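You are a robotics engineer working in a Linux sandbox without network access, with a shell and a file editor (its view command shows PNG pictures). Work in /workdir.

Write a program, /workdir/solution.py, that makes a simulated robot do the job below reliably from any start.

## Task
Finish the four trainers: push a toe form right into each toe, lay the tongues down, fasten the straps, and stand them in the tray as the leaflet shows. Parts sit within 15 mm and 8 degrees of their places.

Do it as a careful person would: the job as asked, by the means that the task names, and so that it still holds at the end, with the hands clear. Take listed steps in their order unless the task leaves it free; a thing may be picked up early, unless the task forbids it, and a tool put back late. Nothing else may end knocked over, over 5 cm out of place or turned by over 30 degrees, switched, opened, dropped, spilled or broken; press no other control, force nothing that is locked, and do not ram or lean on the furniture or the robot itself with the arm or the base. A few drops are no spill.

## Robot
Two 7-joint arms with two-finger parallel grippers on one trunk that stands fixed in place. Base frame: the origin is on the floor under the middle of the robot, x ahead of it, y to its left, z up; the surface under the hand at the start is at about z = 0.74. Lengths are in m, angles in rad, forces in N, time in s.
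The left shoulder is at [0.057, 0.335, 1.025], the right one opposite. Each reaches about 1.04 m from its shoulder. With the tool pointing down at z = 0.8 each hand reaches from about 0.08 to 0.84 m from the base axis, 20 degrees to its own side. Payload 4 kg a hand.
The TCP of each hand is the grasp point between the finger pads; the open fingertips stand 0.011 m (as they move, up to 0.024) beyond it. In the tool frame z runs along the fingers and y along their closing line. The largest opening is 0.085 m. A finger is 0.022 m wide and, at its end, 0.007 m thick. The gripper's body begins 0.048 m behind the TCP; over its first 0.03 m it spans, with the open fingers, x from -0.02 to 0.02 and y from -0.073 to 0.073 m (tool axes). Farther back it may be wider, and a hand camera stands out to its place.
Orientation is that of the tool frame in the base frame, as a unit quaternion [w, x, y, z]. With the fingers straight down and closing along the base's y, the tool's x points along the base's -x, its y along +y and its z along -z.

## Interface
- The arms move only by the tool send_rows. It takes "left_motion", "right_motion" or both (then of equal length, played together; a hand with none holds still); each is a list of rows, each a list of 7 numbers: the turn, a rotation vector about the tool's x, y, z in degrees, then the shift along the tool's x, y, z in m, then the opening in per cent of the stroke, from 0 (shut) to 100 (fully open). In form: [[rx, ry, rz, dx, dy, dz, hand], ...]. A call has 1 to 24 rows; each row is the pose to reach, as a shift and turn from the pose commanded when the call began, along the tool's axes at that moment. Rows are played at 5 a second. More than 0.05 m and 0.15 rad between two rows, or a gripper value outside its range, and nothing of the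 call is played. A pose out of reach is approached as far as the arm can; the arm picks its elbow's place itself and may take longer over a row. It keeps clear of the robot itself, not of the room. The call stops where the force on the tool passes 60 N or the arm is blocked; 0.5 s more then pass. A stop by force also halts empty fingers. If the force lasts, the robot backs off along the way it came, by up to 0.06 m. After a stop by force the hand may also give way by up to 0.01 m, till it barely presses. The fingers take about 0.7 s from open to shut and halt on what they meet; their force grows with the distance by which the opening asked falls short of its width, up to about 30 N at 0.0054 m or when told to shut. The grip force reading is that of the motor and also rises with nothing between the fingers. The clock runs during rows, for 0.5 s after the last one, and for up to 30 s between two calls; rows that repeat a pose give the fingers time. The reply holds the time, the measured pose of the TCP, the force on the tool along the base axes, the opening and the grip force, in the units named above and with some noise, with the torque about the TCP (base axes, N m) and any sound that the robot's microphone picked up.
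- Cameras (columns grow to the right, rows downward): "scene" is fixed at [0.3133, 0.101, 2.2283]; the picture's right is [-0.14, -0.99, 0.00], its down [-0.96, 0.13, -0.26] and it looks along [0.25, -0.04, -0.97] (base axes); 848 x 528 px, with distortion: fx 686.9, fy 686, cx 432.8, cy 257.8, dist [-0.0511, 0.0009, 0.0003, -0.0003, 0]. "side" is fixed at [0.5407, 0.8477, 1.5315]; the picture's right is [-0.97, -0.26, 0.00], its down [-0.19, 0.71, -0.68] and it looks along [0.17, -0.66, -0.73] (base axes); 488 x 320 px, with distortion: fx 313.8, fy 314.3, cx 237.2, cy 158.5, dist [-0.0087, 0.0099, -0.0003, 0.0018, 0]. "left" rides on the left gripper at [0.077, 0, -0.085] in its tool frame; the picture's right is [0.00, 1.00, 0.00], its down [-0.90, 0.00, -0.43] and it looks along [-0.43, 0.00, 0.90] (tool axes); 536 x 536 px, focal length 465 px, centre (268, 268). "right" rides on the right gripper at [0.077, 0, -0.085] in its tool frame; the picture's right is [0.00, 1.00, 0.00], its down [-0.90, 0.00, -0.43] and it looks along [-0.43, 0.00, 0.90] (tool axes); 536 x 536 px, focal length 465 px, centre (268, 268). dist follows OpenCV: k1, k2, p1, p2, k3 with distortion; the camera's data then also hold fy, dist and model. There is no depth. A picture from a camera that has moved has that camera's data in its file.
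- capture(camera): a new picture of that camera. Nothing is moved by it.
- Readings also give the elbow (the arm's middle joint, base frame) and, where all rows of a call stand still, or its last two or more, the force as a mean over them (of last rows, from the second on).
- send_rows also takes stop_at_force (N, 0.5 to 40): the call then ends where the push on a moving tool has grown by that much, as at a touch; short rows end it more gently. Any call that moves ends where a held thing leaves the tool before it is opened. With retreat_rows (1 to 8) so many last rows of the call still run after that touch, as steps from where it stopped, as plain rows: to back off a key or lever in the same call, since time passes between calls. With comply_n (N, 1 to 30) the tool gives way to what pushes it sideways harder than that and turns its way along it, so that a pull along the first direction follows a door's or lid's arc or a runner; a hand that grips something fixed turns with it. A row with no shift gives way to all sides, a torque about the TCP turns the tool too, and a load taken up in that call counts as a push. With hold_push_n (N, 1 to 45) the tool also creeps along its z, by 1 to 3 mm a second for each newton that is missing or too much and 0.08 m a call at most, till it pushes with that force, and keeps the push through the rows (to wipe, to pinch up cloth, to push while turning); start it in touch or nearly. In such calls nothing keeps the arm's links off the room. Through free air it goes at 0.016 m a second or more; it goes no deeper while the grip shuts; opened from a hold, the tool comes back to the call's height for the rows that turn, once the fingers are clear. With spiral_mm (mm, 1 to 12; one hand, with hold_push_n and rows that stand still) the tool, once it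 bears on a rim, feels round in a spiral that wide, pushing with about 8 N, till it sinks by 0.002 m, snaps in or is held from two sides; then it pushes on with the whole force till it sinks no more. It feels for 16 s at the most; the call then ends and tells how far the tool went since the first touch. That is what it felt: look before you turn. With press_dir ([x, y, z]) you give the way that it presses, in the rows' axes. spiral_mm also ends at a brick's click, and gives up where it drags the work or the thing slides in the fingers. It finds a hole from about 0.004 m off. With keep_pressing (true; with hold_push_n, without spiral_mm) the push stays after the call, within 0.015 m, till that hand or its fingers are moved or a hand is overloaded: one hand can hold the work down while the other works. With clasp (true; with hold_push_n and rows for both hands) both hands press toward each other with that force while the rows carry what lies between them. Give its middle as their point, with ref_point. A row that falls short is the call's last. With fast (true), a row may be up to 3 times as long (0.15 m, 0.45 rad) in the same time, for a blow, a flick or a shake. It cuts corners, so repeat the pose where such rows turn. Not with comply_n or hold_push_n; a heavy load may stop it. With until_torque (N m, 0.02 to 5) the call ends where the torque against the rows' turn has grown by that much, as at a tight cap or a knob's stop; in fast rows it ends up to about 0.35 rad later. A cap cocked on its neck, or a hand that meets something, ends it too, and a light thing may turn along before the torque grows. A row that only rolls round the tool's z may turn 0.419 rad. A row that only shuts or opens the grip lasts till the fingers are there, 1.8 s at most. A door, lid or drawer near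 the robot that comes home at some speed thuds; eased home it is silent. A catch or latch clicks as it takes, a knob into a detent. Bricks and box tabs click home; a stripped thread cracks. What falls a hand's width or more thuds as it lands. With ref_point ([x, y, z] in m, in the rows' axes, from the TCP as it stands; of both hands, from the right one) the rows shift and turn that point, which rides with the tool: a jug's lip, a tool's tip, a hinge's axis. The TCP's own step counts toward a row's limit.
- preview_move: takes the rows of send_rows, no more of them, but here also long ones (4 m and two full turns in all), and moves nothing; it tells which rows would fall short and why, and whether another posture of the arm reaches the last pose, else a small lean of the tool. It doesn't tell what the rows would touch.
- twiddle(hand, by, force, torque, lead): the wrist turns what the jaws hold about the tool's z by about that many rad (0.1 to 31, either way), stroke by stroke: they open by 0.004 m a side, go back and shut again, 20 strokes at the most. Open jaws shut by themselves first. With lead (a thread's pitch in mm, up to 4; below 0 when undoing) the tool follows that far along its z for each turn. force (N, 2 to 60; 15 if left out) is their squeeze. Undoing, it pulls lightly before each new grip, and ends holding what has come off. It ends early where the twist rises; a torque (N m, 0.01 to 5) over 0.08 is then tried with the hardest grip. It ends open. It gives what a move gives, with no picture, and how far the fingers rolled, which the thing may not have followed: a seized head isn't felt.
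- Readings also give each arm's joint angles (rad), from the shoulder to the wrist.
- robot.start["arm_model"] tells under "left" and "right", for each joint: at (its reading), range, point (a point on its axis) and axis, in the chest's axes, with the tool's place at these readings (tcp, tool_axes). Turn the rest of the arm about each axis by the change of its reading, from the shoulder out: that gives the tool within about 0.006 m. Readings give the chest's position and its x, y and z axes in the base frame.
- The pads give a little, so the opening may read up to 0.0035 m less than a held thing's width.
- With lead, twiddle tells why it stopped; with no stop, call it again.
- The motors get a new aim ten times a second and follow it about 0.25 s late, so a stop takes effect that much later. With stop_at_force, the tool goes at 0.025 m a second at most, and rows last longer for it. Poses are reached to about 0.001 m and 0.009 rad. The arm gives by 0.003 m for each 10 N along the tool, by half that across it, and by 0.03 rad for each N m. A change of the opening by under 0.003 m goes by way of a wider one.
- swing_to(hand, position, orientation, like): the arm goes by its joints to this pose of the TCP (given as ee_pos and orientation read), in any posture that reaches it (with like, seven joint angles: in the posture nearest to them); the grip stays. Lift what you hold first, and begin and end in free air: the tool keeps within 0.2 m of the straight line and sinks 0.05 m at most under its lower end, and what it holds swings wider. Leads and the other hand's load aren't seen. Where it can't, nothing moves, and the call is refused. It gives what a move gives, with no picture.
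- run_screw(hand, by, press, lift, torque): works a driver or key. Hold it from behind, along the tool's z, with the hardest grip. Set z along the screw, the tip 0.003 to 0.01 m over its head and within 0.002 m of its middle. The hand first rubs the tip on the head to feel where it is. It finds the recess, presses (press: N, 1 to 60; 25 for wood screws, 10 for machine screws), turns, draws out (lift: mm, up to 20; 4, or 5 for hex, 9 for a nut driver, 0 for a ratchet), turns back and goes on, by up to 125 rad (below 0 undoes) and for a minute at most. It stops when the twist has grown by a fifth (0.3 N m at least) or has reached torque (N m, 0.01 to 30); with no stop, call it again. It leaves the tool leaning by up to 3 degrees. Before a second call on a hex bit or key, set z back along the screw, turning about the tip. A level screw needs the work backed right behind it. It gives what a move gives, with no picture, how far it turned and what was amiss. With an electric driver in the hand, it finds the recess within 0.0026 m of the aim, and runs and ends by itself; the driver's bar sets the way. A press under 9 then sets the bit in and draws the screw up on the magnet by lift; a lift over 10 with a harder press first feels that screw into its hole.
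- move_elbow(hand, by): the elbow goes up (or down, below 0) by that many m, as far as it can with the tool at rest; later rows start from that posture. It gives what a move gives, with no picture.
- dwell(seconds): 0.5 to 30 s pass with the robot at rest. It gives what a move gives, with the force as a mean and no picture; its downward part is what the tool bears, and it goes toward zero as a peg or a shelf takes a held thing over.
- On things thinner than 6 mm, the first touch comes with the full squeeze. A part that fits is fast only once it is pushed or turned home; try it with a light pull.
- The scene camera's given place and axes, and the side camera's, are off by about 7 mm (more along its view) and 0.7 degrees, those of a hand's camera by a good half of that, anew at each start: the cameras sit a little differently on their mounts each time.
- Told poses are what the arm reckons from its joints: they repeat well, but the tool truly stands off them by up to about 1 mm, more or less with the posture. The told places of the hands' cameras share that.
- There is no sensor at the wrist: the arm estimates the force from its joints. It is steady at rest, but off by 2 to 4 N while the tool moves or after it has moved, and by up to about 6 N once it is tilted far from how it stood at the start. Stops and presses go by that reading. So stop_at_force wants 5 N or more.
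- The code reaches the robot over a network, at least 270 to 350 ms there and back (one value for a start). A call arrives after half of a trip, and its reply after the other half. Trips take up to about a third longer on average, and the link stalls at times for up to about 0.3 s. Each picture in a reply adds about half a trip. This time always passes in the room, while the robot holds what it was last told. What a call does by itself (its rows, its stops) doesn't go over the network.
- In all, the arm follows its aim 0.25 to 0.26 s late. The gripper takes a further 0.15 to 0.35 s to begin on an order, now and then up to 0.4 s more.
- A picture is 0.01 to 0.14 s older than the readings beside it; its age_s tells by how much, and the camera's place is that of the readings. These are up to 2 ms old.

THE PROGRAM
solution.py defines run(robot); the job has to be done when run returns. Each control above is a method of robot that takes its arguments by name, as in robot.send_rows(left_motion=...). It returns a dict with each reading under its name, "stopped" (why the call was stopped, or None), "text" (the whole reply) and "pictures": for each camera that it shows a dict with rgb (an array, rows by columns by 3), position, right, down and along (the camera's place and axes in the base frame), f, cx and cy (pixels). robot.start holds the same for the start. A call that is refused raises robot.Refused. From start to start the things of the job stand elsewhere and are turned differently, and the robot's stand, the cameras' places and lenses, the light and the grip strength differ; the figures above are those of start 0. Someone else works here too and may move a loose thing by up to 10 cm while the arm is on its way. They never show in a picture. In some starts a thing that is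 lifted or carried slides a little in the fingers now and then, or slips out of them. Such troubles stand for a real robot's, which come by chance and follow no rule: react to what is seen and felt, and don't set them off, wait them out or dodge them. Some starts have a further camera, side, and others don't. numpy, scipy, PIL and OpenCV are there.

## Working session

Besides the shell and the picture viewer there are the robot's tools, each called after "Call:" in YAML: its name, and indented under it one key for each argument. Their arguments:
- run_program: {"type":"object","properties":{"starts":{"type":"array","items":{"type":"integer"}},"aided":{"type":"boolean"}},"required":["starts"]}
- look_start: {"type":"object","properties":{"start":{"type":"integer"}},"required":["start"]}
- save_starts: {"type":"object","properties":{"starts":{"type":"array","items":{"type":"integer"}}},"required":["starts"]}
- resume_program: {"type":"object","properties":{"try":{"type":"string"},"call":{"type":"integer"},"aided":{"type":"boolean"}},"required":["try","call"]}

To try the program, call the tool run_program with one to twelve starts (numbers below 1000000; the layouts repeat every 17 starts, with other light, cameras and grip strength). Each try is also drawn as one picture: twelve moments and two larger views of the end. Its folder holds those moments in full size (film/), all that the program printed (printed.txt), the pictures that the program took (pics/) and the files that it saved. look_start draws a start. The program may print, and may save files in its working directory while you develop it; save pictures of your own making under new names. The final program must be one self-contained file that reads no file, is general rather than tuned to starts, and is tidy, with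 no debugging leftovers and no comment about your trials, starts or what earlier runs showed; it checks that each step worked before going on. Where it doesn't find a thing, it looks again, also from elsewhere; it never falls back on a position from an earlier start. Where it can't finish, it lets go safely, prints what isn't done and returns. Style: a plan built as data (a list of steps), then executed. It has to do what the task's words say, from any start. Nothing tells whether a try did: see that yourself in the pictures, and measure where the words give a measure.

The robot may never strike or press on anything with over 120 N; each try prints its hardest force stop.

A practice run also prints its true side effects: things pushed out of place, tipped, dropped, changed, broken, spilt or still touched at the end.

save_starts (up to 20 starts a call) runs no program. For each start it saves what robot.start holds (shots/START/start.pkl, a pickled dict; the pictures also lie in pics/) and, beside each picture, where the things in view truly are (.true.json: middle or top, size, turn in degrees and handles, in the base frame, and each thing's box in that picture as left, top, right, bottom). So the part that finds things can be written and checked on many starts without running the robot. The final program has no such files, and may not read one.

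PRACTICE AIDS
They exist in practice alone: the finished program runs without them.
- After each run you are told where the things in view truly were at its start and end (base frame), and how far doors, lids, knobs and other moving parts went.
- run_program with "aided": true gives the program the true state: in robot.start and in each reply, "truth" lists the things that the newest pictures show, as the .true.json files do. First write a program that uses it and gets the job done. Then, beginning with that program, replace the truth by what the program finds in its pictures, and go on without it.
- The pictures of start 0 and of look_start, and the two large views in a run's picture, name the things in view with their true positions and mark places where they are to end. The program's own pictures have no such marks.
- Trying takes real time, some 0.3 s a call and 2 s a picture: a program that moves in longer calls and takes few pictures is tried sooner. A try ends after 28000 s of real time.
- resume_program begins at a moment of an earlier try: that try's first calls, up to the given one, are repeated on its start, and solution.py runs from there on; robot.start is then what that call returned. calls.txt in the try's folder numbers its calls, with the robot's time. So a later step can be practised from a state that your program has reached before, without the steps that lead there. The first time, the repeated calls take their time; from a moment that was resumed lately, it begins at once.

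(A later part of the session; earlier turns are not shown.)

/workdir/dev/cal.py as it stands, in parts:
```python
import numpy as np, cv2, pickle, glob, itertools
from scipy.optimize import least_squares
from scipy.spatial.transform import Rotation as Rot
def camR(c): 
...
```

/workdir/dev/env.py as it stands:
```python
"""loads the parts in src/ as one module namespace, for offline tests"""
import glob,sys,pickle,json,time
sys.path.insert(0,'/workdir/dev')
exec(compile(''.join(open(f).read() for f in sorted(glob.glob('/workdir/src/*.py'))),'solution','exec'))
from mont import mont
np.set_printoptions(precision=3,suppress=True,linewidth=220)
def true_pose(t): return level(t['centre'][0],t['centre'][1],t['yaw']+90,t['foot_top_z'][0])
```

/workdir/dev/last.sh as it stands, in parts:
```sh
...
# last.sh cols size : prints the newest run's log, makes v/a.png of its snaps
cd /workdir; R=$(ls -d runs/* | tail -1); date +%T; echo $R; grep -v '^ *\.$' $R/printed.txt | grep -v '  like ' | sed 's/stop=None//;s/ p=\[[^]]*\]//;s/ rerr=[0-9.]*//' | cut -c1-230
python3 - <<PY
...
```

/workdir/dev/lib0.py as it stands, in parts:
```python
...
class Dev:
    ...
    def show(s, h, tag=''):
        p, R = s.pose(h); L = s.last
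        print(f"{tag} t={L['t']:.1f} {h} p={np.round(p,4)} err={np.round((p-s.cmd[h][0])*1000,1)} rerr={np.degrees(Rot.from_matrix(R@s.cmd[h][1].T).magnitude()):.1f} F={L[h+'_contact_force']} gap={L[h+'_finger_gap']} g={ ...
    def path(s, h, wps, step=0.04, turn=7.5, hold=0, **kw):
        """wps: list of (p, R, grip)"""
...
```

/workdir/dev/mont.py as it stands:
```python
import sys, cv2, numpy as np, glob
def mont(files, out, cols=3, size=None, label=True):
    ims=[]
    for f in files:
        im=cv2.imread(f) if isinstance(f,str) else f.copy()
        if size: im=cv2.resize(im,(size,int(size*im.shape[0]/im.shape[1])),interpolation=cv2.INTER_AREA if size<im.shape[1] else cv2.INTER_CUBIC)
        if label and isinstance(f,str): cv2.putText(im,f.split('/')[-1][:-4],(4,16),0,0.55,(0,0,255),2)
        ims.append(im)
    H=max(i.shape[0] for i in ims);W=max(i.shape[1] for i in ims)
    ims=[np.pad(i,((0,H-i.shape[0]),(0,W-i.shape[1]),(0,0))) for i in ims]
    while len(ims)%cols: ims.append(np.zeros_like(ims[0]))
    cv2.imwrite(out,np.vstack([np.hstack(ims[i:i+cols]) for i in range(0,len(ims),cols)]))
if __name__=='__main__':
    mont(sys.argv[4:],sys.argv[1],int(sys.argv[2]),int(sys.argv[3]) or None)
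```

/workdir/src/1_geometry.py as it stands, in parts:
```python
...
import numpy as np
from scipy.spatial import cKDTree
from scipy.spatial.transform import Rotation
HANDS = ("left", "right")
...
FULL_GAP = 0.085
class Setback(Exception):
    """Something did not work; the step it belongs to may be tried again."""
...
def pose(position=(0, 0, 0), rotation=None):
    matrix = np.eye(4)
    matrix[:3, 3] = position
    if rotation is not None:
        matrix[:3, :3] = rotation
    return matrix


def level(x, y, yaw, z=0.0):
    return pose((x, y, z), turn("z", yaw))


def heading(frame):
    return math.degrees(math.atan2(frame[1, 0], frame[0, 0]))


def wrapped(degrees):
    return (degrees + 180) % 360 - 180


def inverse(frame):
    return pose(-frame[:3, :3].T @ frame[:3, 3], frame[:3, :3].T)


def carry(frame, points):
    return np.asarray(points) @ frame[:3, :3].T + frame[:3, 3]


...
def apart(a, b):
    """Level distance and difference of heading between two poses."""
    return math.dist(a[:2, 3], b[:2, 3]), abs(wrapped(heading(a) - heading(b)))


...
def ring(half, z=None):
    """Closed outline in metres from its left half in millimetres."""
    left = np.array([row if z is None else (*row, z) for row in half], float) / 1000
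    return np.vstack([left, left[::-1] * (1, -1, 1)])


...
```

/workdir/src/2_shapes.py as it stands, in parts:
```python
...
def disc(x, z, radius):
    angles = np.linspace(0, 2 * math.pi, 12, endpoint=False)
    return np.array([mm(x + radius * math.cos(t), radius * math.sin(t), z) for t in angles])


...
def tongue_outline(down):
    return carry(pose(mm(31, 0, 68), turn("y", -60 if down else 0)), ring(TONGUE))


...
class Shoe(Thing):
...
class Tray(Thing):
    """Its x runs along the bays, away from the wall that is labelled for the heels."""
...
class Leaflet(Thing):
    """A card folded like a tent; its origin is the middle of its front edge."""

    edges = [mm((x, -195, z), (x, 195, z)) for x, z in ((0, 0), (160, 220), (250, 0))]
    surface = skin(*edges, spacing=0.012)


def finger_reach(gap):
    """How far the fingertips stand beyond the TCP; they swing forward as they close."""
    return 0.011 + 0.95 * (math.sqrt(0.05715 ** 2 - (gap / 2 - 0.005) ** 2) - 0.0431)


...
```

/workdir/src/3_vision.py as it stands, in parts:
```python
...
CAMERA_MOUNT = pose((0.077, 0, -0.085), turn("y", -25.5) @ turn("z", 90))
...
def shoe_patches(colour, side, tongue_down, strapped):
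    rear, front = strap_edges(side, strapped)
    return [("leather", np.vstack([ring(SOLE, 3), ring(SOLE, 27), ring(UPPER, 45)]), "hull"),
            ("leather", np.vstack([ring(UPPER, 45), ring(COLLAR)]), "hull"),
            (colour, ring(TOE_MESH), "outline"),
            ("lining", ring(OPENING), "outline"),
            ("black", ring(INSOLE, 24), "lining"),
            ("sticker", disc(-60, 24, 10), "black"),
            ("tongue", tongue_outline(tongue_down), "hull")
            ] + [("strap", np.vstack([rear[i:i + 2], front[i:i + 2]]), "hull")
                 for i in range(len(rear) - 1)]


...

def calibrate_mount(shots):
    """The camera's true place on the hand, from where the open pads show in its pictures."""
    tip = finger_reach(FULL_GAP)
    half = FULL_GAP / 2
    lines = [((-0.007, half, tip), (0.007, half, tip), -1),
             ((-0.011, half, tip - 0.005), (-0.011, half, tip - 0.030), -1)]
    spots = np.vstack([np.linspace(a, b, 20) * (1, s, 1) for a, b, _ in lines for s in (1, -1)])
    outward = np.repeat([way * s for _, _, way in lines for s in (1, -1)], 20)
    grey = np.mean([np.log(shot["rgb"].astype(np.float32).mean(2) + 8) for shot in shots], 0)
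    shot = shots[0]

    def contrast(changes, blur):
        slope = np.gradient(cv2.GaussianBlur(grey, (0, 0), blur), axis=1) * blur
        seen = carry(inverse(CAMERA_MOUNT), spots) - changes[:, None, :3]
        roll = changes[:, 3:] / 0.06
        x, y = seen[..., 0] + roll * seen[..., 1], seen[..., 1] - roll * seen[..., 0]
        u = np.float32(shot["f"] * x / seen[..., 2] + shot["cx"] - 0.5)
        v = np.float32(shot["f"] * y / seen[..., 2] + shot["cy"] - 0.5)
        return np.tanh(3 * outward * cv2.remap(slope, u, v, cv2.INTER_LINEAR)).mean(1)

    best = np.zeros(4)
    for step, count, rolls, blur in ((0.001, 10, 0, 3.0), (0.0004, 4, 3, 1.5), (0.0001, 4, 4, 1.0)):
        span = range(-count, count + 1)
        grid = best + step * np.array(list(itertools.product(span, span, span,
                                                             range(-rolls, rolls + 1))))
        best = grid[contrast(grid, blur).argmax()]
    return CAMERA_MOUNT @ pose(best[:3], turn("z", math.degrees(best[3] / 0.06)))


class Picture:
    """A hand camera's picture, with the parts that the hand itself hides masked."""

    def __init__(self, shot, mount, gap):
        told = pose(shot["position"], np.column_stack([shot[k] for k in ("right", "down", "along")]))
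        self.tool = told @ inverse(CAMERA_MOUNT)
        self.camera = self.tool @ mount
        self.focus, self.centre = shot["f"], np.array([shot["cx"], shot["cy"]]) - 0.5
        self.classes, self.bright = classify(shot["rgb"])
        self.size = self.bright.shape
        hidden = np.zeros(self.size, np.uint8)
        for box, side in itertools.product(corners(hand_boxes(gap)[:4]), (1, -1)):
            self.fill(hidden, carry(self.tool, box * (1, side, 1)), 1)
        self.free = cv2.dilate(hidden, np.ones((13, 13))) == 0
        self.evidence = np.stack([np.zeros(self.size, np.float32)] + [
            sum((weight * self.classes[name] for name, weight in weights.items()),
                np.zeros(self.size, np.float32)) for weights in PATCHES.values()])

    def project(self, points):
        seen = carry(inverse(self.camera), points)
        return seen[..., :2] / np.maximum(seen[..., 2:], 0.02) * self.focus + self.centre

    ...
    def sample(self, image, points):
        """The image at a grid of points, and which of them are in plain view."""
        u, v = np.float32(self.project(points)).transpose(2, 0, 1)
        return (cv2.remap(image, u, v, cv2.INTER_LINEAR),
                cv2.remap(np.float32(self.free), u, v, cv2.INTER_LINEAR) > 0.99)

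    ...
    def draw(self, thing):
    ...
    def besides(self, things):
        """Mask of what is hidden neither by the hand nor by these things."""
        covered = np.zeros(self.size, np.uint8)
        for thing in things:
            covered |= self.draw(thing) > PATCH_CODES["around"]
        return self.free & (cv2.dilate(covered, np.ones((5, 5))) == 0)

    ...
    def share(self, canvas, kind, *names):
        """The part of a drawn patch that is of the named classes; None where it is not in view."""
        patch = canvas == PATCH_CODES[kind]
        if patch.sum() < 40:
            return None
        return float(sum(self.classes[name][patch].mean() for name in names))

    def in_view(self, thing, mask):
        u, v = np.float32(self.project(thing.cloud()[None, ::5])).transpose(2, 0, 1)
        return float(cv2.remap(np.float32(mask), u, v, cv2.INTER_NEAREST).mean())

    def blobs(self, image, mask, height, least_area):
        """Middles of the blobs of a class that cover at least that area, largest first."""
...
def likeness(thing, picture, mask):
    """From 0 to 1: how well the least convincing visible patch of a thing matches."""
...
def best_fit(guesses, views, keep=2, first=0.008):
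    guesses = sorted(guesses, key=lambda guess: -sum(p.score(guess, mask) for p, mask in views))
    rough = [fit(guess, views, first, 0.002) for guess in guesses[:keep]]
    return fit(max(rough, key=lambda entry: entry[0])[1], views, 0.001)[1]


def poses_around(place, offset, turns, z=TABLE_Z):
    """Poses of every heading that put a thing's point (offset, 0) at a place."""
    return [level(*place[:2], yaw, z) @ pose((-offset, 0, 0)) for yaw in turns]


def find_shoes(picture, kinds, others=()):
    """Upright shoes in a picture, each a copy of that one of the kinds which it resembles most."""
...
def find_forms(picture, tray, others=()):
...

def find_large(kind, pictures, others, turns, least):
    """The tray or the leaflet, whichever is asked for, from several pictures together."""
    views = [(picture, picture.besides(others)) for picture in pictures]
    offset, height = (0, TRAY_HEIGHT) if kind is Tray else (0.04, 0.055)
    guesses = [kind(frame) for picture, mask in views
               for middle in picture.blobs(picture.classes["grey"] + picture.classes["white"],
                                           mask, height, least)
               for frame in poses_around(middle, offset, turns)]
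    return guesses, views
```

View /workdir/v/a.png

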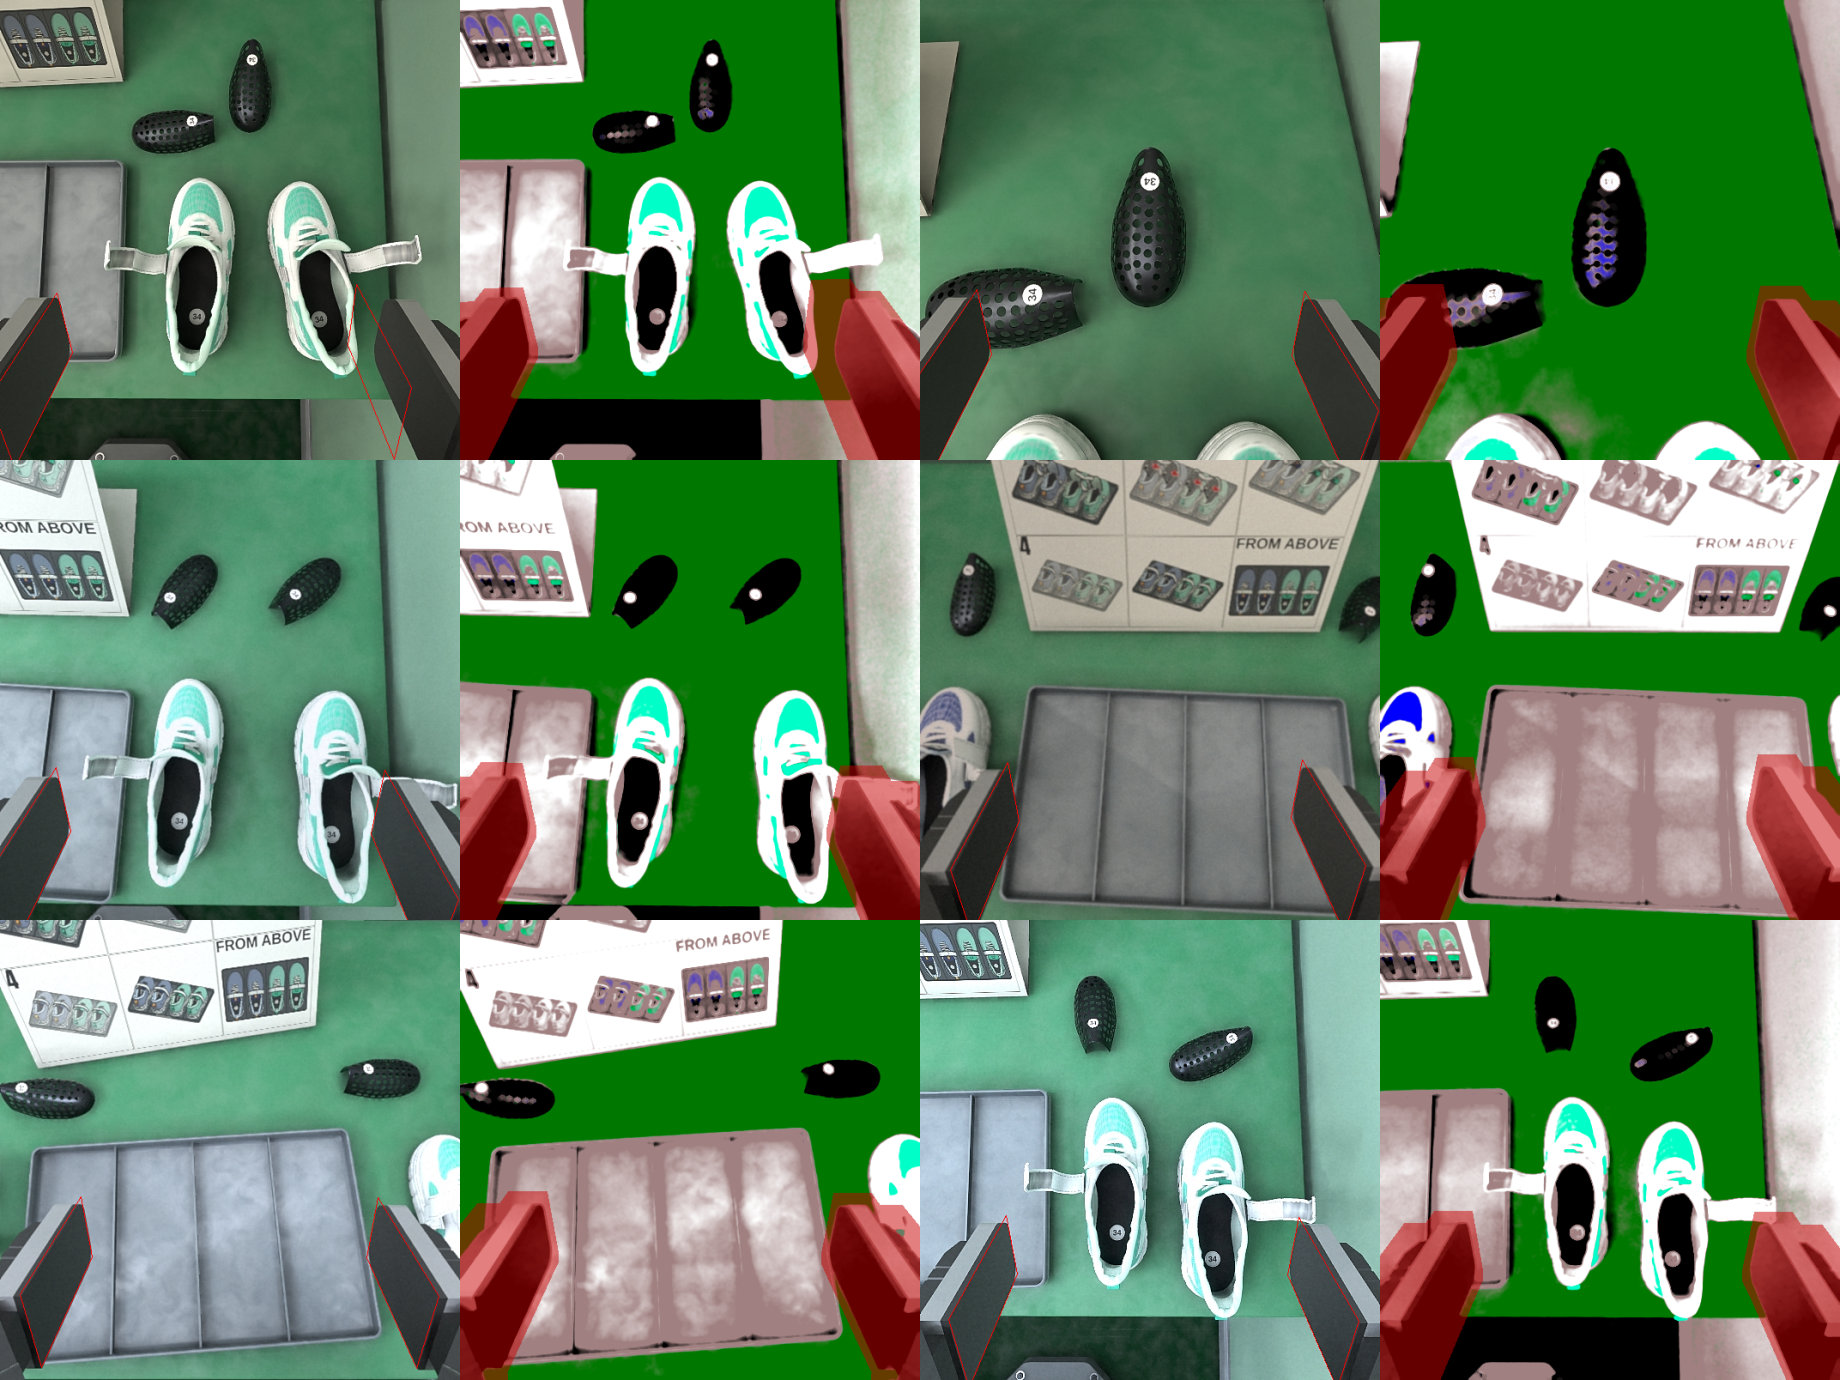

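```bash
cd /workdir; python3 - <<'PY'
import re
s=open('src/3_vision.py').read()
a=s.index('def calibrate_mount'); b=s.index('class Picture')
s=s[:a]+'''def tool_of(shot):
    told = pose(shot["position"], np.column_stack([shot[k] for k in ("right", "down", "along")]))
    return told @ inverse(CAMERA_MOUNT)


def sight_pads(shots):
    """Points on the edges of the open pads (tool frame) and the directions in which they show."""
    tip, half = finger_reach(FULL_GAP), FULL_GAP / 2
    edges = [((-0.007, half, tip), (0.007, half, tip), -1),
             ((-0.011, half, tip - 0.005), (-0.011, half, tip - 0.028), -1),
             ((0.011, half + 0.0013, tip - 0.005), (0.011, half + 0.0013, tip - 0.022), 1)]
    spots = np.vstack([np.linspace(a, b, 16) * (1, s, 1) for a, b, _ in edges for s in (1, -1)])
    brighter = np.repeat([way * s for _, _, way in edges for s in (1, -1)], 16)
    greys = [np.log(shot["rgb"].astype(np.float32).mean(2) + 8) for shot in shots]
    focus, centre = shots[0]["f"], np.array([shots[0]["cx"], shots[0]["cy"]]) - 0.5

    def directions(changes):
        seen = carry(inverse(CAMERA_MOUNT), spots) - changes[:, None, :3]
        roll = changes[:, None, 3:] / 0.06 * (1, -1)
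        return (seen[..., :2] + roll * seen[..., 1::-1]) / seen[..., 2:]

    best = np.zeros(4)
    for step, count, rolls, blur in ((0.0012, 15, 0, 3), (0.0004, 4, 4, 1.5), (0.0001, 4, 4, 1)):
        slope = np.median([np.gradient(cv2.GaussianBlur(grey, (0, 0), blur), axis=1) * blur
                           for grey in greys], 0)
        span = range(-count, count + 1)
        grid = best + step * np.array(list(itertools.product(span, span, span,
                                                             range(-rolls, rolls + 1))))
        slopes = cv2.remap(slope, np.float32(directions(grid) * focus + centre), None,
                           cv2.INTER_LINEAR)
        best = grid[np.tanh(4 * brighter * slopes).mean(1).argmax()]
    return spots, directions(best[None])[0]


def matched_rays(shots):
    """For each pair of pictures: both tool poses and the rays to the features that they share."""
    sift, matcher = cv2.SIFT_create(contrastThreshold=0.02), cv2.BFMatcher()
    marked = []
    for shot in shots:
        marks, traits = sift.detectAndCompute(cv2.cvtColor(shot["rgb"], cv2.COLOR_RGB2GRAY), None)
        if len(marks) > 10:
            plane = (np.array([m.pt for m in marks]) + 0.25 - (shot["cx"], shot["cy"])) / shot["f"]
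            marked.append((tool_of(shot), np.column_stack([plane, np.ones(len(marks))]), traits))
    pairs = []
    for (tool_a, rays_a, traits_a), (tool_b, rays_b, traits_b) in itertools.combinations(marked, 2):
        sure = [(first.queryIdx, first.trainIdx)
                for first, second in matcher.knnMatch(traits_a, traits_b, k=2)
                if first.distance < 0.7 * second.distance]
        if len(sure) > 10 and math.dist(tool_a[:3, 3], tool_b[:3, 3]) > 0.05:
            in_a, in_b = np.array(sure).T
            pairs.append((tool_a, tool_b, rays_a[in_a], rays_b[in_b]))
    return pairs


def calibrate_mount(shots):
    """The camera's true pose on the hand: the pads show where they are and shared rays meet."""
    spots, shown = sight_pads(shots)
    pairs, focus = matched_rays(shots), shots[0]["f"]

    def mount(change):
        return CAMERA_MOUNT @ pose(change[:3], Rotation.from_rotvec(change[3:]).as_matrix())

    def misfit(change):
        seen = carry(inverse(mount(change)), spots)
        errors = [focus * (seen[:, :2] / seen[:, 2:] - shown).ravel(), change[3:] / 0.02]
        for tool_a, tool_b, rays_a, rays_b in pairs:
            link = inverse(tool_a @ mount(change)) @ tool_b @ mount(change)
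            normals = np.cross(link[:3, 3], rays_b @ link[:3, :3].T)
            errors.append(focus * (normals * rays_a).sum(1) / np.linalg.norm(normals, axis=1))
        return np.concatenate(errors)

    change = np.zeros(6)
    for tolerance in (8.0, 2.0, 0.6):
        change = least_squares(misfit, change, loss="cauchy", f_scale=tolerance, x_scale=0.005).x
    return mount(change)


'''+s[b:]
s=s.replace('''        told = pose(shot["position"], np.column_stack([shot[k] for k in ("right", "down", "along")]))
        self.tool = told @ inverse(CAMERA_MOUNT)
''','''        self.tool = tool_of(shot)
''')
s=s.replace('''    return [("leather", np.vstack([ring(SOLE, 3), ring(SOLE, 27), ring(UPPER, 45)]), "hull"),
            ("leather", np.vstack([ring(UPPER, 45), ring(COLLAR)]), "hull"),
            (colour, ring(TOE_MESH), "outline"),
            ("lining", ring(OPENING), "outline"),
            ("black", ring(INSOLE, 24), "lining"),
            ("sticker", disc(-60, 24, 10), "black"),
            ("tongue", tongue_outline(tongue_down), "hull")
            ] + [("strap", np.vstack([rear[i:i + 2], front[i:i + 2]]), "hull")
                 for i in range(len(rear) - 1)]
''','''    parts = [("leather", np.vstack([ring(SOLE, 3), ring(SOLE, 27), ring(UPPER, 45)]), "hull"),
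             ("leather", np.vstack([ring(UPPER, 45), ring(COLLAR)]), "hull"),
             (colour, ring(TOE_MESH), "outline"),
             ("lining", ring(OPENING), "outline"),
             ("black", ring(INSOLE, 24), "lining"),
             ("sticker", disc(-60, 24, 10), "black"),
             ("tongue", tongue_outline(tongue_down), "hull")]
    parts += [("strap", np.vstack([rear[i:i + 2], front[i:i + 2]]), "hull")
              for i in range(len(rear) - 1)]
    toe_inward = level(0, 0, 1.15 * side)
    return [(kind, carry(toe_inward, points), manner) for kind, points, manner in parts]
''')
open('src/3_vision.py','w').write(s)
s=open('src/1_geometry.py').read()
s=s.replace('from scipy.spatial import cKDTree','from scipy.optimize import least_squares\nfrom scipy.spatial import cKDTree')
open('src/1_geometry.py','w').write(s)
PY
cat > /tmp/t.py <<'PY'
import sys; sys.path.insert(0,'dev')
from env import *
MM={}
for s in (10,12,21,24,32,40):
    S=[(f,pickle.load(open(f,'rb'))) for f in sorted(glob.glob(f'runs/008_start{s}/snap_*.pkl'))]
    for h in HANDS:
        mine=[(f,r) for f,r in S if h in r['pictures']]
        t0=time.time(); M=calibrate_mount([r['pictures'][h] for f,r in mine[:4]]); t1=time.time()
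        M2=calibrate_mount([r['pictures'][h] for f,r in mine]); MM[s,h]=M2
        D=inverse(CAMERA_MOUNT)@M; D2=inverse(CAMERA_MOUNT)@M2
        rv=lambda D: np.round(Rotation.from_matrix(D[:3,:3]).as_rotvec(degrees=True),2)
        print(s,h,np.round(D[:3,3]*1000,1),rv(D),np.round(D2[:3,3]*1000,1),rv(D2),f'{t1-t0:.1f}s')
        o=[]
        for f,r in mine:
            if 'surv' not in f and f!=mine[3][0]: continue
            t0=time.time(); P=Picture(r['pictures'][h],M,0.085)
            kinds=[Shoe(None,c,sd) for c in ('blue','green') for sd in (1,-1)]
            sh=find_shoes(P,kinds); fo=find_forms(P,None,sh)
            for t in sh+fo:
                nm=str(t) if isinstance(t,Shoe) else 'toe form'
                T=min((true_pose(k) for k in r['truth'] if k['name']==nm),key=lambda T:apart(T,t.pose)[0])
                e=[*(t.pose[:2,3]-T[:2,3])*1000,wrapped(heading(t.pose)-heading(T))]
                o.append(f"{nm[0]}({e[0]:.1f},{e[1]:.1f},{e[2]:.1f})")
            o.append('|')
        print('    ',' '.join(o))
pickle.dump(MM,open('dev/mounts8.pkl','wb'))
PY
python3 /tmp/t.py
```

```text
10 left [-0.9 -4.4  1.2] [-0.15 -0.18  0.03] [-0.4 -4.3  1.1] [-0.04 -0.42 -0.05] 0.7s
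     b(-1.4,-1.7,-0.5) b(-0.7,-0.8,0.5) t(-3.2,-2.4,-0.3) t(-2.7,-2.2,1.0) | b(-1.4,-0.5,-0.4) |
10 right [ 2.5  2.6 11.5] [-0.06 -0.16 -0.23] [ 2.4  2.5 11.6] [-0.05 -0.13 -0.21] 0.6s
     g(0.7,-0.0,0.2) g(0.1,0.3,-0.1) t(-0.1,-0.8,-0.4) t(-2.3,0.6,0.3) | g(0.1,0.3,-0.1) |
12 left [-2.8  3.5  0.2] [-0.12 -0.39 -0.27] [-2.9  3.3  0.2] [-0.21 -0.3  -0.21] 0.6s
     b(-0.6,0.4,0.7) b(-1.0,1.1,0.1) t(-0.8,0.8,0.1) t(-0.9,1.3,-0.6) | b(-0.8,1.0,0.5) |
12 right [-0.3  4.5  0.7] [-0.07  0.09 -0.23] [-0.2  4.5  0.7] [-0.05  0.05 -0.24] 0.7s
     g(0.3,-0.4,-0.4) g(0.5,-0.8,-0.5) t(0.6,-0.8,1.7) t(-0.4,-0.9,0.8) | g(0.2,-0.7,-0.7) |
21 left [1.2 2.5 2.5] [-0.07  0.08 -0.11] [1.2 2.4 2.5] [-0.07  0.08 -0.1 ] 0.7s
     b(-0.5,-1.0,-0.1) b(-0.2,0.5,0.5) t(-0.7,-0.7,-0.6) t(-0.9,-1.3,0.8) | b(-0.1,-0.5,0.4) |
21 right [0.7 2.8 0.7] [-0.32  0.45  0.33] [0.7 2.8 0.7] [-0.33  0.47  0.28] 0.7s
     g(2.0,1.4,-0.6) g(2.7,1.2,0.3) t(0.4,0.1,0.4) t(0.8,0.1,0.1) | g(1.8,1.3,-0.6) g(1.8,0.7,-0.2) |
24 left [-2.3 -2.2 -0.3] [-0.28 -0.18  0.18] [-2.1 -2.2 -0.4] [-0.23 -0.26  0.2 ] 0.6s
     b(-1.1,-0.6,-0.3) b(-0.4,-1.2,0.4) t(-2.0,-1.1,1.9) t(-2.1,-1.3,-0.2) | b(-1.2,-0.7,-0.1) b(-0.4,-0.8,0.6) |
24 right [-0.8 -1.1 -0.7] [-0.16 -0.08 -0.26] [-0.8 -0.8 -0.8] [-0.   -0.08 -0.27] 0.6s
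     g(0.7,0.2,-0.2) g(-0.4,0.4,0.0) t(-0.5,1.1,-1.3) t(-1.7,-1.2,0.2) | g(-1.0,0.1,0.3) g(-0.3,0.2,0.0) |
32 left [-1.9 -1.9 -0.5] [0.27 0.22 0.51] [-2.8 -2.3 -0.4] [0.05 0.6  0.4 ] 0.7s
     b(0.4,2.7,-0.2) b(-0.2,2.0,0.2) t(0.1,1.9,0.8) t(1.0,2.2,1.2) | b(0.7,2.1,-0.3) b(-0.4,0.8,0.2) |
32 right [ 2.5 -2.2 11.8] [ 0.09 -0.19 -0.31] [ 2.6 -2.3 11.8] [ 0.06 -0.17 -0.25] 0.7s
     g(0.6,-0.5,-0.4) g(0.4,0.3,0.3) t(0.7,-0.7,0.1) t(1.1,-0.9,0.6) | g(0.1,-0.0,0.2) |
40 left [0.9 1.2 6.4] [-0.01  0.24  0.27] [0.9 1.3 6.3] [0.09 0.26 0.19] 0.6s
     b(-1.4,0.0,0.6) b(-1.7,1.4,-0.3) t(-3.2,0.2,-0.0) t(-3.8,0.8,0.3) | b(-0.6,0.7,0.2) |
40 right [-6.9 -0.1  5.9] [-0.2  -0.16 -0.51] [-7.2 -0.1  5.8] [-0.19 -0.04 -0.43] 0.6s
     g(0.2,-0.5,0.4) g(0.2,1.0,-0.1) t(-0.8,1.5,-2.2) t(0.1,0.7,0.9) | g(-0.2,0.1,-0.4) |
```

```bash
cd /workdir; python3 - <<'PY'
s=open('src/3_vision.py').read()
a=s.index('def find_large')
s=s[:a]+'''def plain_blobs(views, height, least_area):
    return [middle for picture, mask in views for middle in picture.blobs(
        picture.classes["grey"] + picture.classes["white"], mask, height, least_area)]


def find_tray(pictures, others):
    views = [(picture, picture.besides(others)) for picture in pictures]
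    guesses = [Tray(frame) for middle in plain_blobs(views, TRAY_HEIGHT, 0.02)
               for frame in poses_around(middle, 0, range(-90, 90, 15))]
    guesses = [guess for guess in guesses if any(p.in_view(guess, p.free) > 0.6 for p in pictures)]
    if guesses:
        tray = best_fit(guesses, views, keep=3, first=0.032)
        if any(picture.in_view(tray, picture.free) > 0.6 and likeness(tray, picture, mask) > 0.75
               for picture, mask in views):
            return tray
    return None


def find_leaflet(pictures, table, others):
    views = [(picture, picture.besides(others)) for picture in pictures]
    guesses = [Leaflet(frame) for middle in plain_blobs(views, 0.055, 0.015)
               if table.right < middle[1] < table.left and middle[0] > table.front
               for frame in poses_around(middle, 0.04, (-15, 0, 15))]
    return best_fit(guesses, views, first=0.032) if guesses else None


@dataclass
class Table:
    front: float
    right: float
    left: float

    def bears(self, points):
        x, y = points[:, 0], points[:, 1]
        return x.min() > self.front + 0.01 and y.min() > self.right and y.max() < self.left


def find_table(pictures):
    """The table's edges: where its green ends, seen from above, with a drop in brightness."""
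    step = 0.002
    xs, ys = np.arange(0.3, 1.05, step), np.arange(-1.0, 1.0, step)
    grid = np.stack(np.meshgrid(xs, ys, TABLE_Z, indexing="ij"), -1)[:, :, 0]
    layers = [picture.sample(picture.classes["table"] * np.minimum(picture.bright, 1) ** 2, grid)
              for picture in pictures]
    cloth = np.max([values * seen for values, seen in layers], 0)

    def span(profile, places):
        inside = np.flatnonzero(profile > 0.65)
        if not len(inside):
            raise Setback("the table is not in view")
        return places[inside[0]], places[inside[-1]]

    return Table(span(np.percentile(cloth, 92, axis=1), xs)[0],
                 *span(np.percentile(cloth, 85, axis=0), ys))


def label_contrast(picture, tray):
    """How much brighter the middle of the tray's heel wall is than the rest; None if unseen."""
    ys, zs = np.arange(-0.09, 0.091, 0.003), np.arange(0.003, 0.018, 0.001)
    wall = np.stack(np.meshgrid(0.002 - TRAY_HALF[0], ys, zs, indexing="ij"), -1)[0]
    values, seen = picture.sample(picture.bright, carry(tray.pose, wall))
    if seen.mean() < 0.95:
        return None
    columns = values.mean(1)
    return float(np.median(columns[np.abs(ys) < 0.04]) / np.median(columns[np.abs(ys) > 0.052]))


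'''
open('src/3_vision.py','w').write(s)
PY
cat >> dev/env.py <<'EOF'
def overlay(P,rgb,things):
    im=rgb[:,:,::-1].copy()
    for t in things:
        if t is None: continue
        c=P.draw(t); c[c==1]=0
        e=(c!=np.roll(c,1,0))|(c!=np.roll(c,1,1)); im[e]=(0,0,255)
    return im
EOF
cat > /tmp/t.py <<'PY'
import sys; sys.path.insert(0,'dev')
from env import *
MM=pickle.load(open('dev/mounts8.pkl','rb')); ims=[]
for s in (10,12,21,24,32,40):
    S=[(f,pickle.load(open(f,'rb'))) for f in sorted(glob.glob(f'runs/008_start{s}/snap_*.pkl'))]
    PP=[(f,Picture(c,MM[s,h],0.085),c['rgb']) for f,r in S for h,c in r['pictures'].items() if f[-8:-4] in('surv','tray','abel')]
    tr=S[2][1]['truth']+S[0][1]['truth']+S[1][1]['truth']
    shoes=list({t['name']:Shoe(true_pose(t),t['name'].split()[0],1 if 'right' in t['name'] else -1) for t in tr if t['name'].endswith('trainer')}.values())
    pics=[p for f,p,_ in PP if 'label' not in f]
    t0=time.time(); table=find_table(pics); tray=find_tray(pics,shoes); t1=time.time(); leaf=find_leaflet(pics,table,shoes+[tray])
    T=true_pose([t for t in tr if 'tray' in t['name']][0])
    print(s,np.array([table.front,table.right,table.left]),(tray.pose[:2,3]-T[:2,3])*1000,round(heading(tray.pose)-heading(T),1),'leaf',leaf.pose[:2,3],round(heading(leaf.pose)),[label_contrast(p,tray) for f,p,_ in PP if 'label' in f],f'{t1-t0:.1f} {time.time()-t1:.1f}')
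    if s in (12,32,21):
        for f,p,rgb in PP[:3]+PP[4:]:
            im=overlay(p,rgb,[tray,leaf]+shoes)
            cv2.polylines(im,[np.int32(p.project(np.array([(1.1,table.right,.74),(table.front,table.right,.74),(table.front,table.left,.74),(1.1,table.left,.74)])))],False,(255,0,255))
            ims.append(im)
mont(ims,'v/a.png',4,460);print('ok')
PY
python3 /tmp/t.py
```

```text
10 [ 0.536 -0.482  0.782] [-0.608 -0.539] -0.1 leaf [0.956 0.108] 3 [1.8277108669281006] 1.3 0.5
12 [ 0.486 -0.482  0.782] [-0.723 -0.117] -0.0 leaf [0.927 0.127] 11 [1.4885588884353638] 1.5 0.5
21 [ 0.536 -0.482  0.782] [-0.247 -0.187] -0.1 leaf [0.97  0.112] 8 [1.7250950336456299] 1.3 0.6
24 [ 0.536 -0.48   0.782] [-0.621 -0.448] 180.0 leaf [0.976 0.136] 2 [1.0088797807693481] 1.4 0.5
32 [ 0.486 -0.482  0.782] [-0.453 -0.293] -179.7 leaf [0.863 0.066] -1 [1.0463063716888428] 1.3 0.7
40 [ 0.536 -0.482  0.782] [-1.127  0.399] 0.3 leaf [0.955 0.106] 4 [1.762039303779602] 1.4 0.6
ok
```

View /workdir/v/a.png

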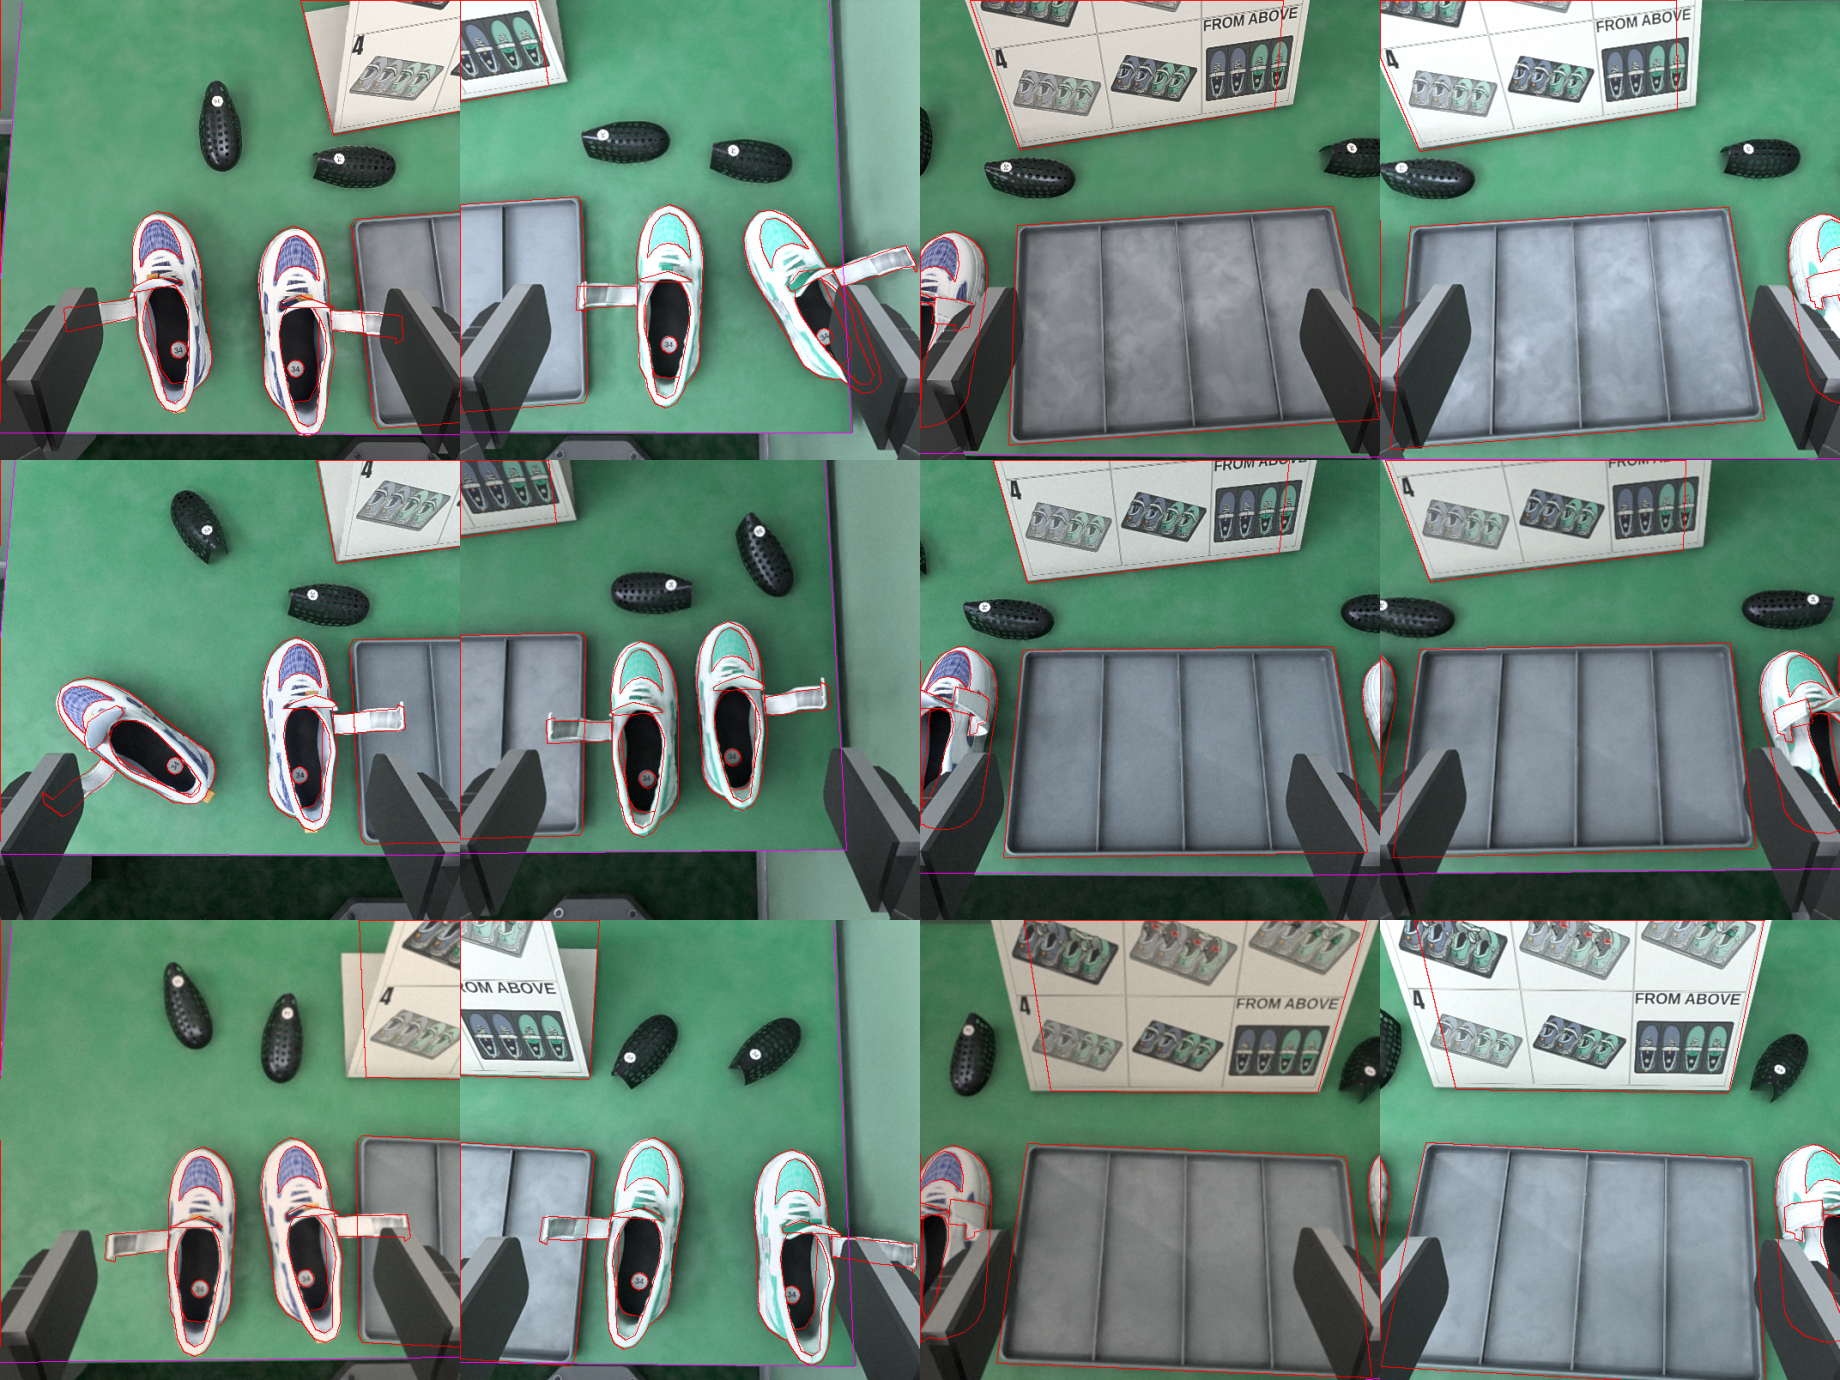

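```bash
cd /workdir; sed -i 's/edges = \[mm((x, -195, z), (x, 195, z)) for x, z in ((0, 0), (160, 220), (250, 0))\]/edges = [mm((x, -210, z), (x, 210, z)) for x, z in ((0, 0), (170, 235), (220, 0))]/' src/2_shapes.py; cat dev/e3.py | cut -c1-220; grep -h -i -o "[^'\[]*\(click\|sound\|heard\|thud\|rasp\|rip\)[^']*" runs/00[567]*/printed.txt | sort | uniq -c; grep -h -o "stop=[^N][^\[]*" runs/00*/printed.txt | sort | uniq -c | sort -rn | head; grep -h refused runs/*/printed.txt | head -3; grep -h swing runs/008_start12/calls.txt | cut -c1-200 | head -3
```

```text
def views():
    c = V(0.644, 0.607, 0.795); H = 66
    L = [(c, 0.36, H + a, el) for a, el in [(0, 90), (0, 65), (0, 40), (0, 15), (-30, 30), (-60, 20), (-90, 0), (-90, 25), (-90, 50), (-90, 70), (-120, 30), (-140, 55), (0, 110), (-90, 110), (-90, 125), (-60, 125), (30, 
    c = V(0.844, 0.324, 0.76)
    L += [(c, 0.24, a, el) for a, el in [(0, 90), (0, 65), (-50, 60), (50, 60), (-30, 45)]]
    c = V(0.895, 0.553, 0.76)
    L += [(c, 0.24, a, el) for a, el in [(10, 80), (0, 50)]]
    return L
def run(robot):
    import time
    d = Dev(robot)
    d.go('right', V(0.4, -0.25, 1.05))
    for i, v in enumerate(views()):
        opts = [view_pose(*v, flip=f) for f in ((True, False) if v[3] > 45 else (False, True))]
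        opts = [o for o in opts if d.solve('left', *o) is not None]
        if not opts: print(i, 'unreachable'); continue
        p, R = opts[0]
        p0 = d.cmd['left'][0]
        if p0[2] < 1.0: d.go('left', V(p0[0] - 0.06, p0[1], 1.02))
        hi = p if p[2] > 1.0 else V(p[0] - 0.06, p[1], 1.02)
        if not d.swing('left', hi, R): continue
        d.go('left', p, R, hold=2); d.show('left', str(i)); d.snap('left', f'v{i}')
    d.go('left', V(0.7, 0.3, 1.05))
    for g in (0, 50): d.go('left', g=g, hold=4); d.snap('left', f'g{g}')
    print('.' * 1500)
      1 grip t=124.0 left p=[0.6903 0.3623 0.8024] err=[ 0.2  0.1 -0.5] rerr=0.2 F=[0.6, 0.1, -1.4] gap=0.0733 g=21.3 stop=None []
      1 grip t=17.2 left p=[0.9232 0.5039 0.7655] err=[-0.   0.3 -0.5] rerr=0.1 F=[-1.4, -1.2, -1.3] gap=0.0367 g=21.2 stop=None []
      1 stop=stopped in row 9 (left hand): the force on the tool passed its limit at 66 N (the readings are from after the stop); the commanded pose is now the measured one 
      1 stop=stopped in row 8 (left hand): the force on the tool passed its limit at 61 N (the readings are from after the stop); the commanded pose is now the measured one 
      1 stop=stopped in row 6 (left hand): the force on the tool passed its limit at 70 N (the readings are from after the stop); the commanded pose is now the measured one 
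   refused it found no way there; nothing moved
1 7.7 s swing_to
3 17.0 s swing_to
```

```bash
cd /workdir; cut -c1-240 dev/e4.py; cut -c1-240 dev/e6.py | head -30; grep -h "touch" runs/00[567]*/printed.txt | cut -c1-400 | head -3; grep -v '^   ' runs/007*/printed.txt | sed 's/ p=\[[^]]*\]//;s/ rerr=[0-9.]*//' | cut -c1-200 | sed -n 6,12p
```

```text
def run(robot):
    d = Dev(robot); h = 'left'; N = 'blue left'
    o, S, _ = d.frame(N + ' trainer'); fo, F, _ = d.frame('toe form', V(0.977, 0.515))
    p, R = view_pose(o + V(-0.02, 0, 0.08), 0.36, 65, 35, True)
    d.swing('right', p + V(0, 0, 0.1), R); d.go('right', p, R)
    G = tool(0, 45) @ FLIP; g = mm(-55, 0, 26)
    p = fo + F @ g; R = F @ G
    d.swing(h, p + V(-0.15, 0, 0.25), R)
    d.path(h, [(p + V(-0.03, 0, 0.06), R, 80), (p, R, 80)], step=0.03); d.show(h)
    d.go(h, g=0, hold=2); d.show(h, 'grip'); d.snap(h); print(d.frame('toe form', fo)[2])
    d.path(h, [(p + V(-0.02, 0, 0.1), R, None), (p + V(-0.1, 0, 0.25), R, None)]); d.show(h)
    def at(xn, zn, th):
        Fr = S @ ry(th); c = o + S @ mm(xn, 0, zn) - Fr @ mm(57.5, 0, 0)
        return c + Fr @ g, Fr @ G, None
    d.path(h, [at(0, 190, 45), at(-5, 95, 50)]); d.show(h); d.snap(h); d.snap('right'); d.rel(N)
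    for w in [(-5, 60, 50), (8, 42, 50), (22, 28, 45), (32, 27, 35), (43, 26, 25)]:
        d.path(h, [at(*w)], step=0.005, turn=3); d.show(h, str(w)); d.rel(N)
    d.snap(h); d.snap('right')
    d.go(h, g=d.last['left_finger_gap'] / 0.085 * 100 + 10, hold=3); d.show(h, 'open'); d.rel(N)
    d.go(h, d.cmd[h][0] + V(-0.01, 0, 0.06), step=0.01); d.snap(h); d.snap('right'); d.rel(N)
    R = S @ tool(0, 0) @ FLIP
    d.go(h, o + S @ mm(-76, 0, 150), R, 0, hold=3)
    for w in [(-76, 100), (-76, 85), (-76, 74), (-60, 72), (-45, 72), (-30, 72), (-22, 72), (-16, 72), (-10, 72), (-4, 72)]:
        d.go(h, o + S @ mm(w[0], 0, w[1]), R, step=0.004); d.show(h, str(w)); d.rel(N)
    d.snap(h); d.snap('right')
    d.path(h, [(o + S @ mm(-25, 0, 75), R, 0), (o + S @ mm(-40, 0, 190), R, 0)], step=0.02); d.rel(N)
    print(' ' * 1500 + '.')

def run(robot):
    d = Dev(robot); h = 'left'; N = 'blue left'
    d.go(h, d.cmd[h][0] + V(-0.015, 0, 0.003)); d.go(h, d.cmd[h][0] + V(-0.02, 0, 0.12)); d.snap('left')
    o, S, _ = d.frame(N + ' trainer')
    print(d.last['right_joint angles'], d.last['right_elbow'])
    p, R = view_pose(o + V(0, 0, 0.09), 0.40, 25, 15, False)
    d.go('right', d.cmd['right'][0] + V(-0.1, 0, 0.1)); d.swing('right', p, R)
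    R = S @ tool(0, 10) @ FLIP
    def tip(x, y, z, R, gap=0): return o + S @ mm(x, y, z) - R[:, 2] * ext(gap), R, gap / 0.085 * 100
    d.path(h, [tip(-50, 0, 190, R), tip(62, 0, 180, R), tip(62, 0, 128, R)]); d.show(h)
    for x, z in ((35, 128), (15, 124), (0, 118), (-10, 112), (-14, 106), (-14, 102)):
        d.path(h, [tip(x, 0, z, R)], step=0.006); d.show(h, str((x, z))); d.rel(N)
    d.path(h, [tip(0, 0, 190, R)]); d.snap('right'); d.rel(N)
    R = S @ tool(0, 5) @ FLIP
    d.path(h, [tip(3, -100, 190, R), tip(3, -100, 150, R)]); d.rel(N)
    for y, z in ((-75, 145), (-55, 135), (-40, 122), (-28, 112), (-20, 105), (-18, 100), (-18, 97), (-18, 94), (-18, 91), (-18, 88)):
        d.path(h, [tip(6, y, z, R)], step=0.006); d.show(h, str((y, z))); d.rel(N)
    d.path(h, [tip(6, -18, 140, R)]); d.snap('right'); d.rel(N)
    # push the tongue up from behind
    R = S @ tool(0, 20) @ FLIP
    d.path(h, [tip(-58, 0, 140, R), tip(-58, 0, 88, R)], step=0.02); d.show(h); d.rel(N)
    for x, z in ((-40, 88), (-32, 92), (-26, 102), (-20, 112)):
        d.path(h, [tip(x, 0, z, R)], step=0.004); d.show(h, str((x, z))); d.rel(N)
    d.path(h, [tip(-50, 0, 112, R), tip(-50, 0, 170, R)]); d.rel(N)
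    o, S, _ = d.frame(N + ' trainer')
    # pull on the strap: pinch its edges
    R = S @ tool(0, 10) @ FLIP
    d.path(h, [tip(-32, 0, 150, R, 0.085)], hold=3); d.path(h, [tip(-32, 0, 52, R, 0.085)], step=0.015); d.show(h); d.rel(N)
    d.go(h, g=0, hold=2); d.show(h, 'grip'); d.rel(N); d.snap(h); d.snap('right')
(-10, 112) t=85.2 left err=[ 0.3 -0.9 -0.5] F=[0.6, 1.0, -0.1] gap=0.0 g=17.8 stop=None []
(-14, 106) t=86.5 left err=[ 0.1 -1.  -0.7] F=[1.8, 0.9, -0.2] gap=0.0 g=17.8 stop=None []
(-14, 102) t=87.7 left err=[ 0.5 -0.6  0. ] F=[0.6, 0.8, 1.2] gap=0.0 g=12.2 stop=None []
(-75, 145) t=93.8 left err=[-0.1  0.1 -1.2] F=[0.3, -1.0, 0.2] gap=0.0 g=17.4 stop=None []
(-55, 135) t=95.5 left err=[ 0.3 -0.1 -0.2] F=[0.5, -0.6, -0.4] gap=0.0 g=17.9 stop=None []
(-40, 122) t=97.2 left err=[ 0.6 -0.9 -0.8] F=[0.4, 0.3, 0.5] gap=0.0 g=18.2 stop=None []
(-28, 112) t=98.7 left err=[ 0.3  0.2 -0.8] F=[0.4, -0.3, 1.0] gap=0.0 g=18.0 stop=None []
```

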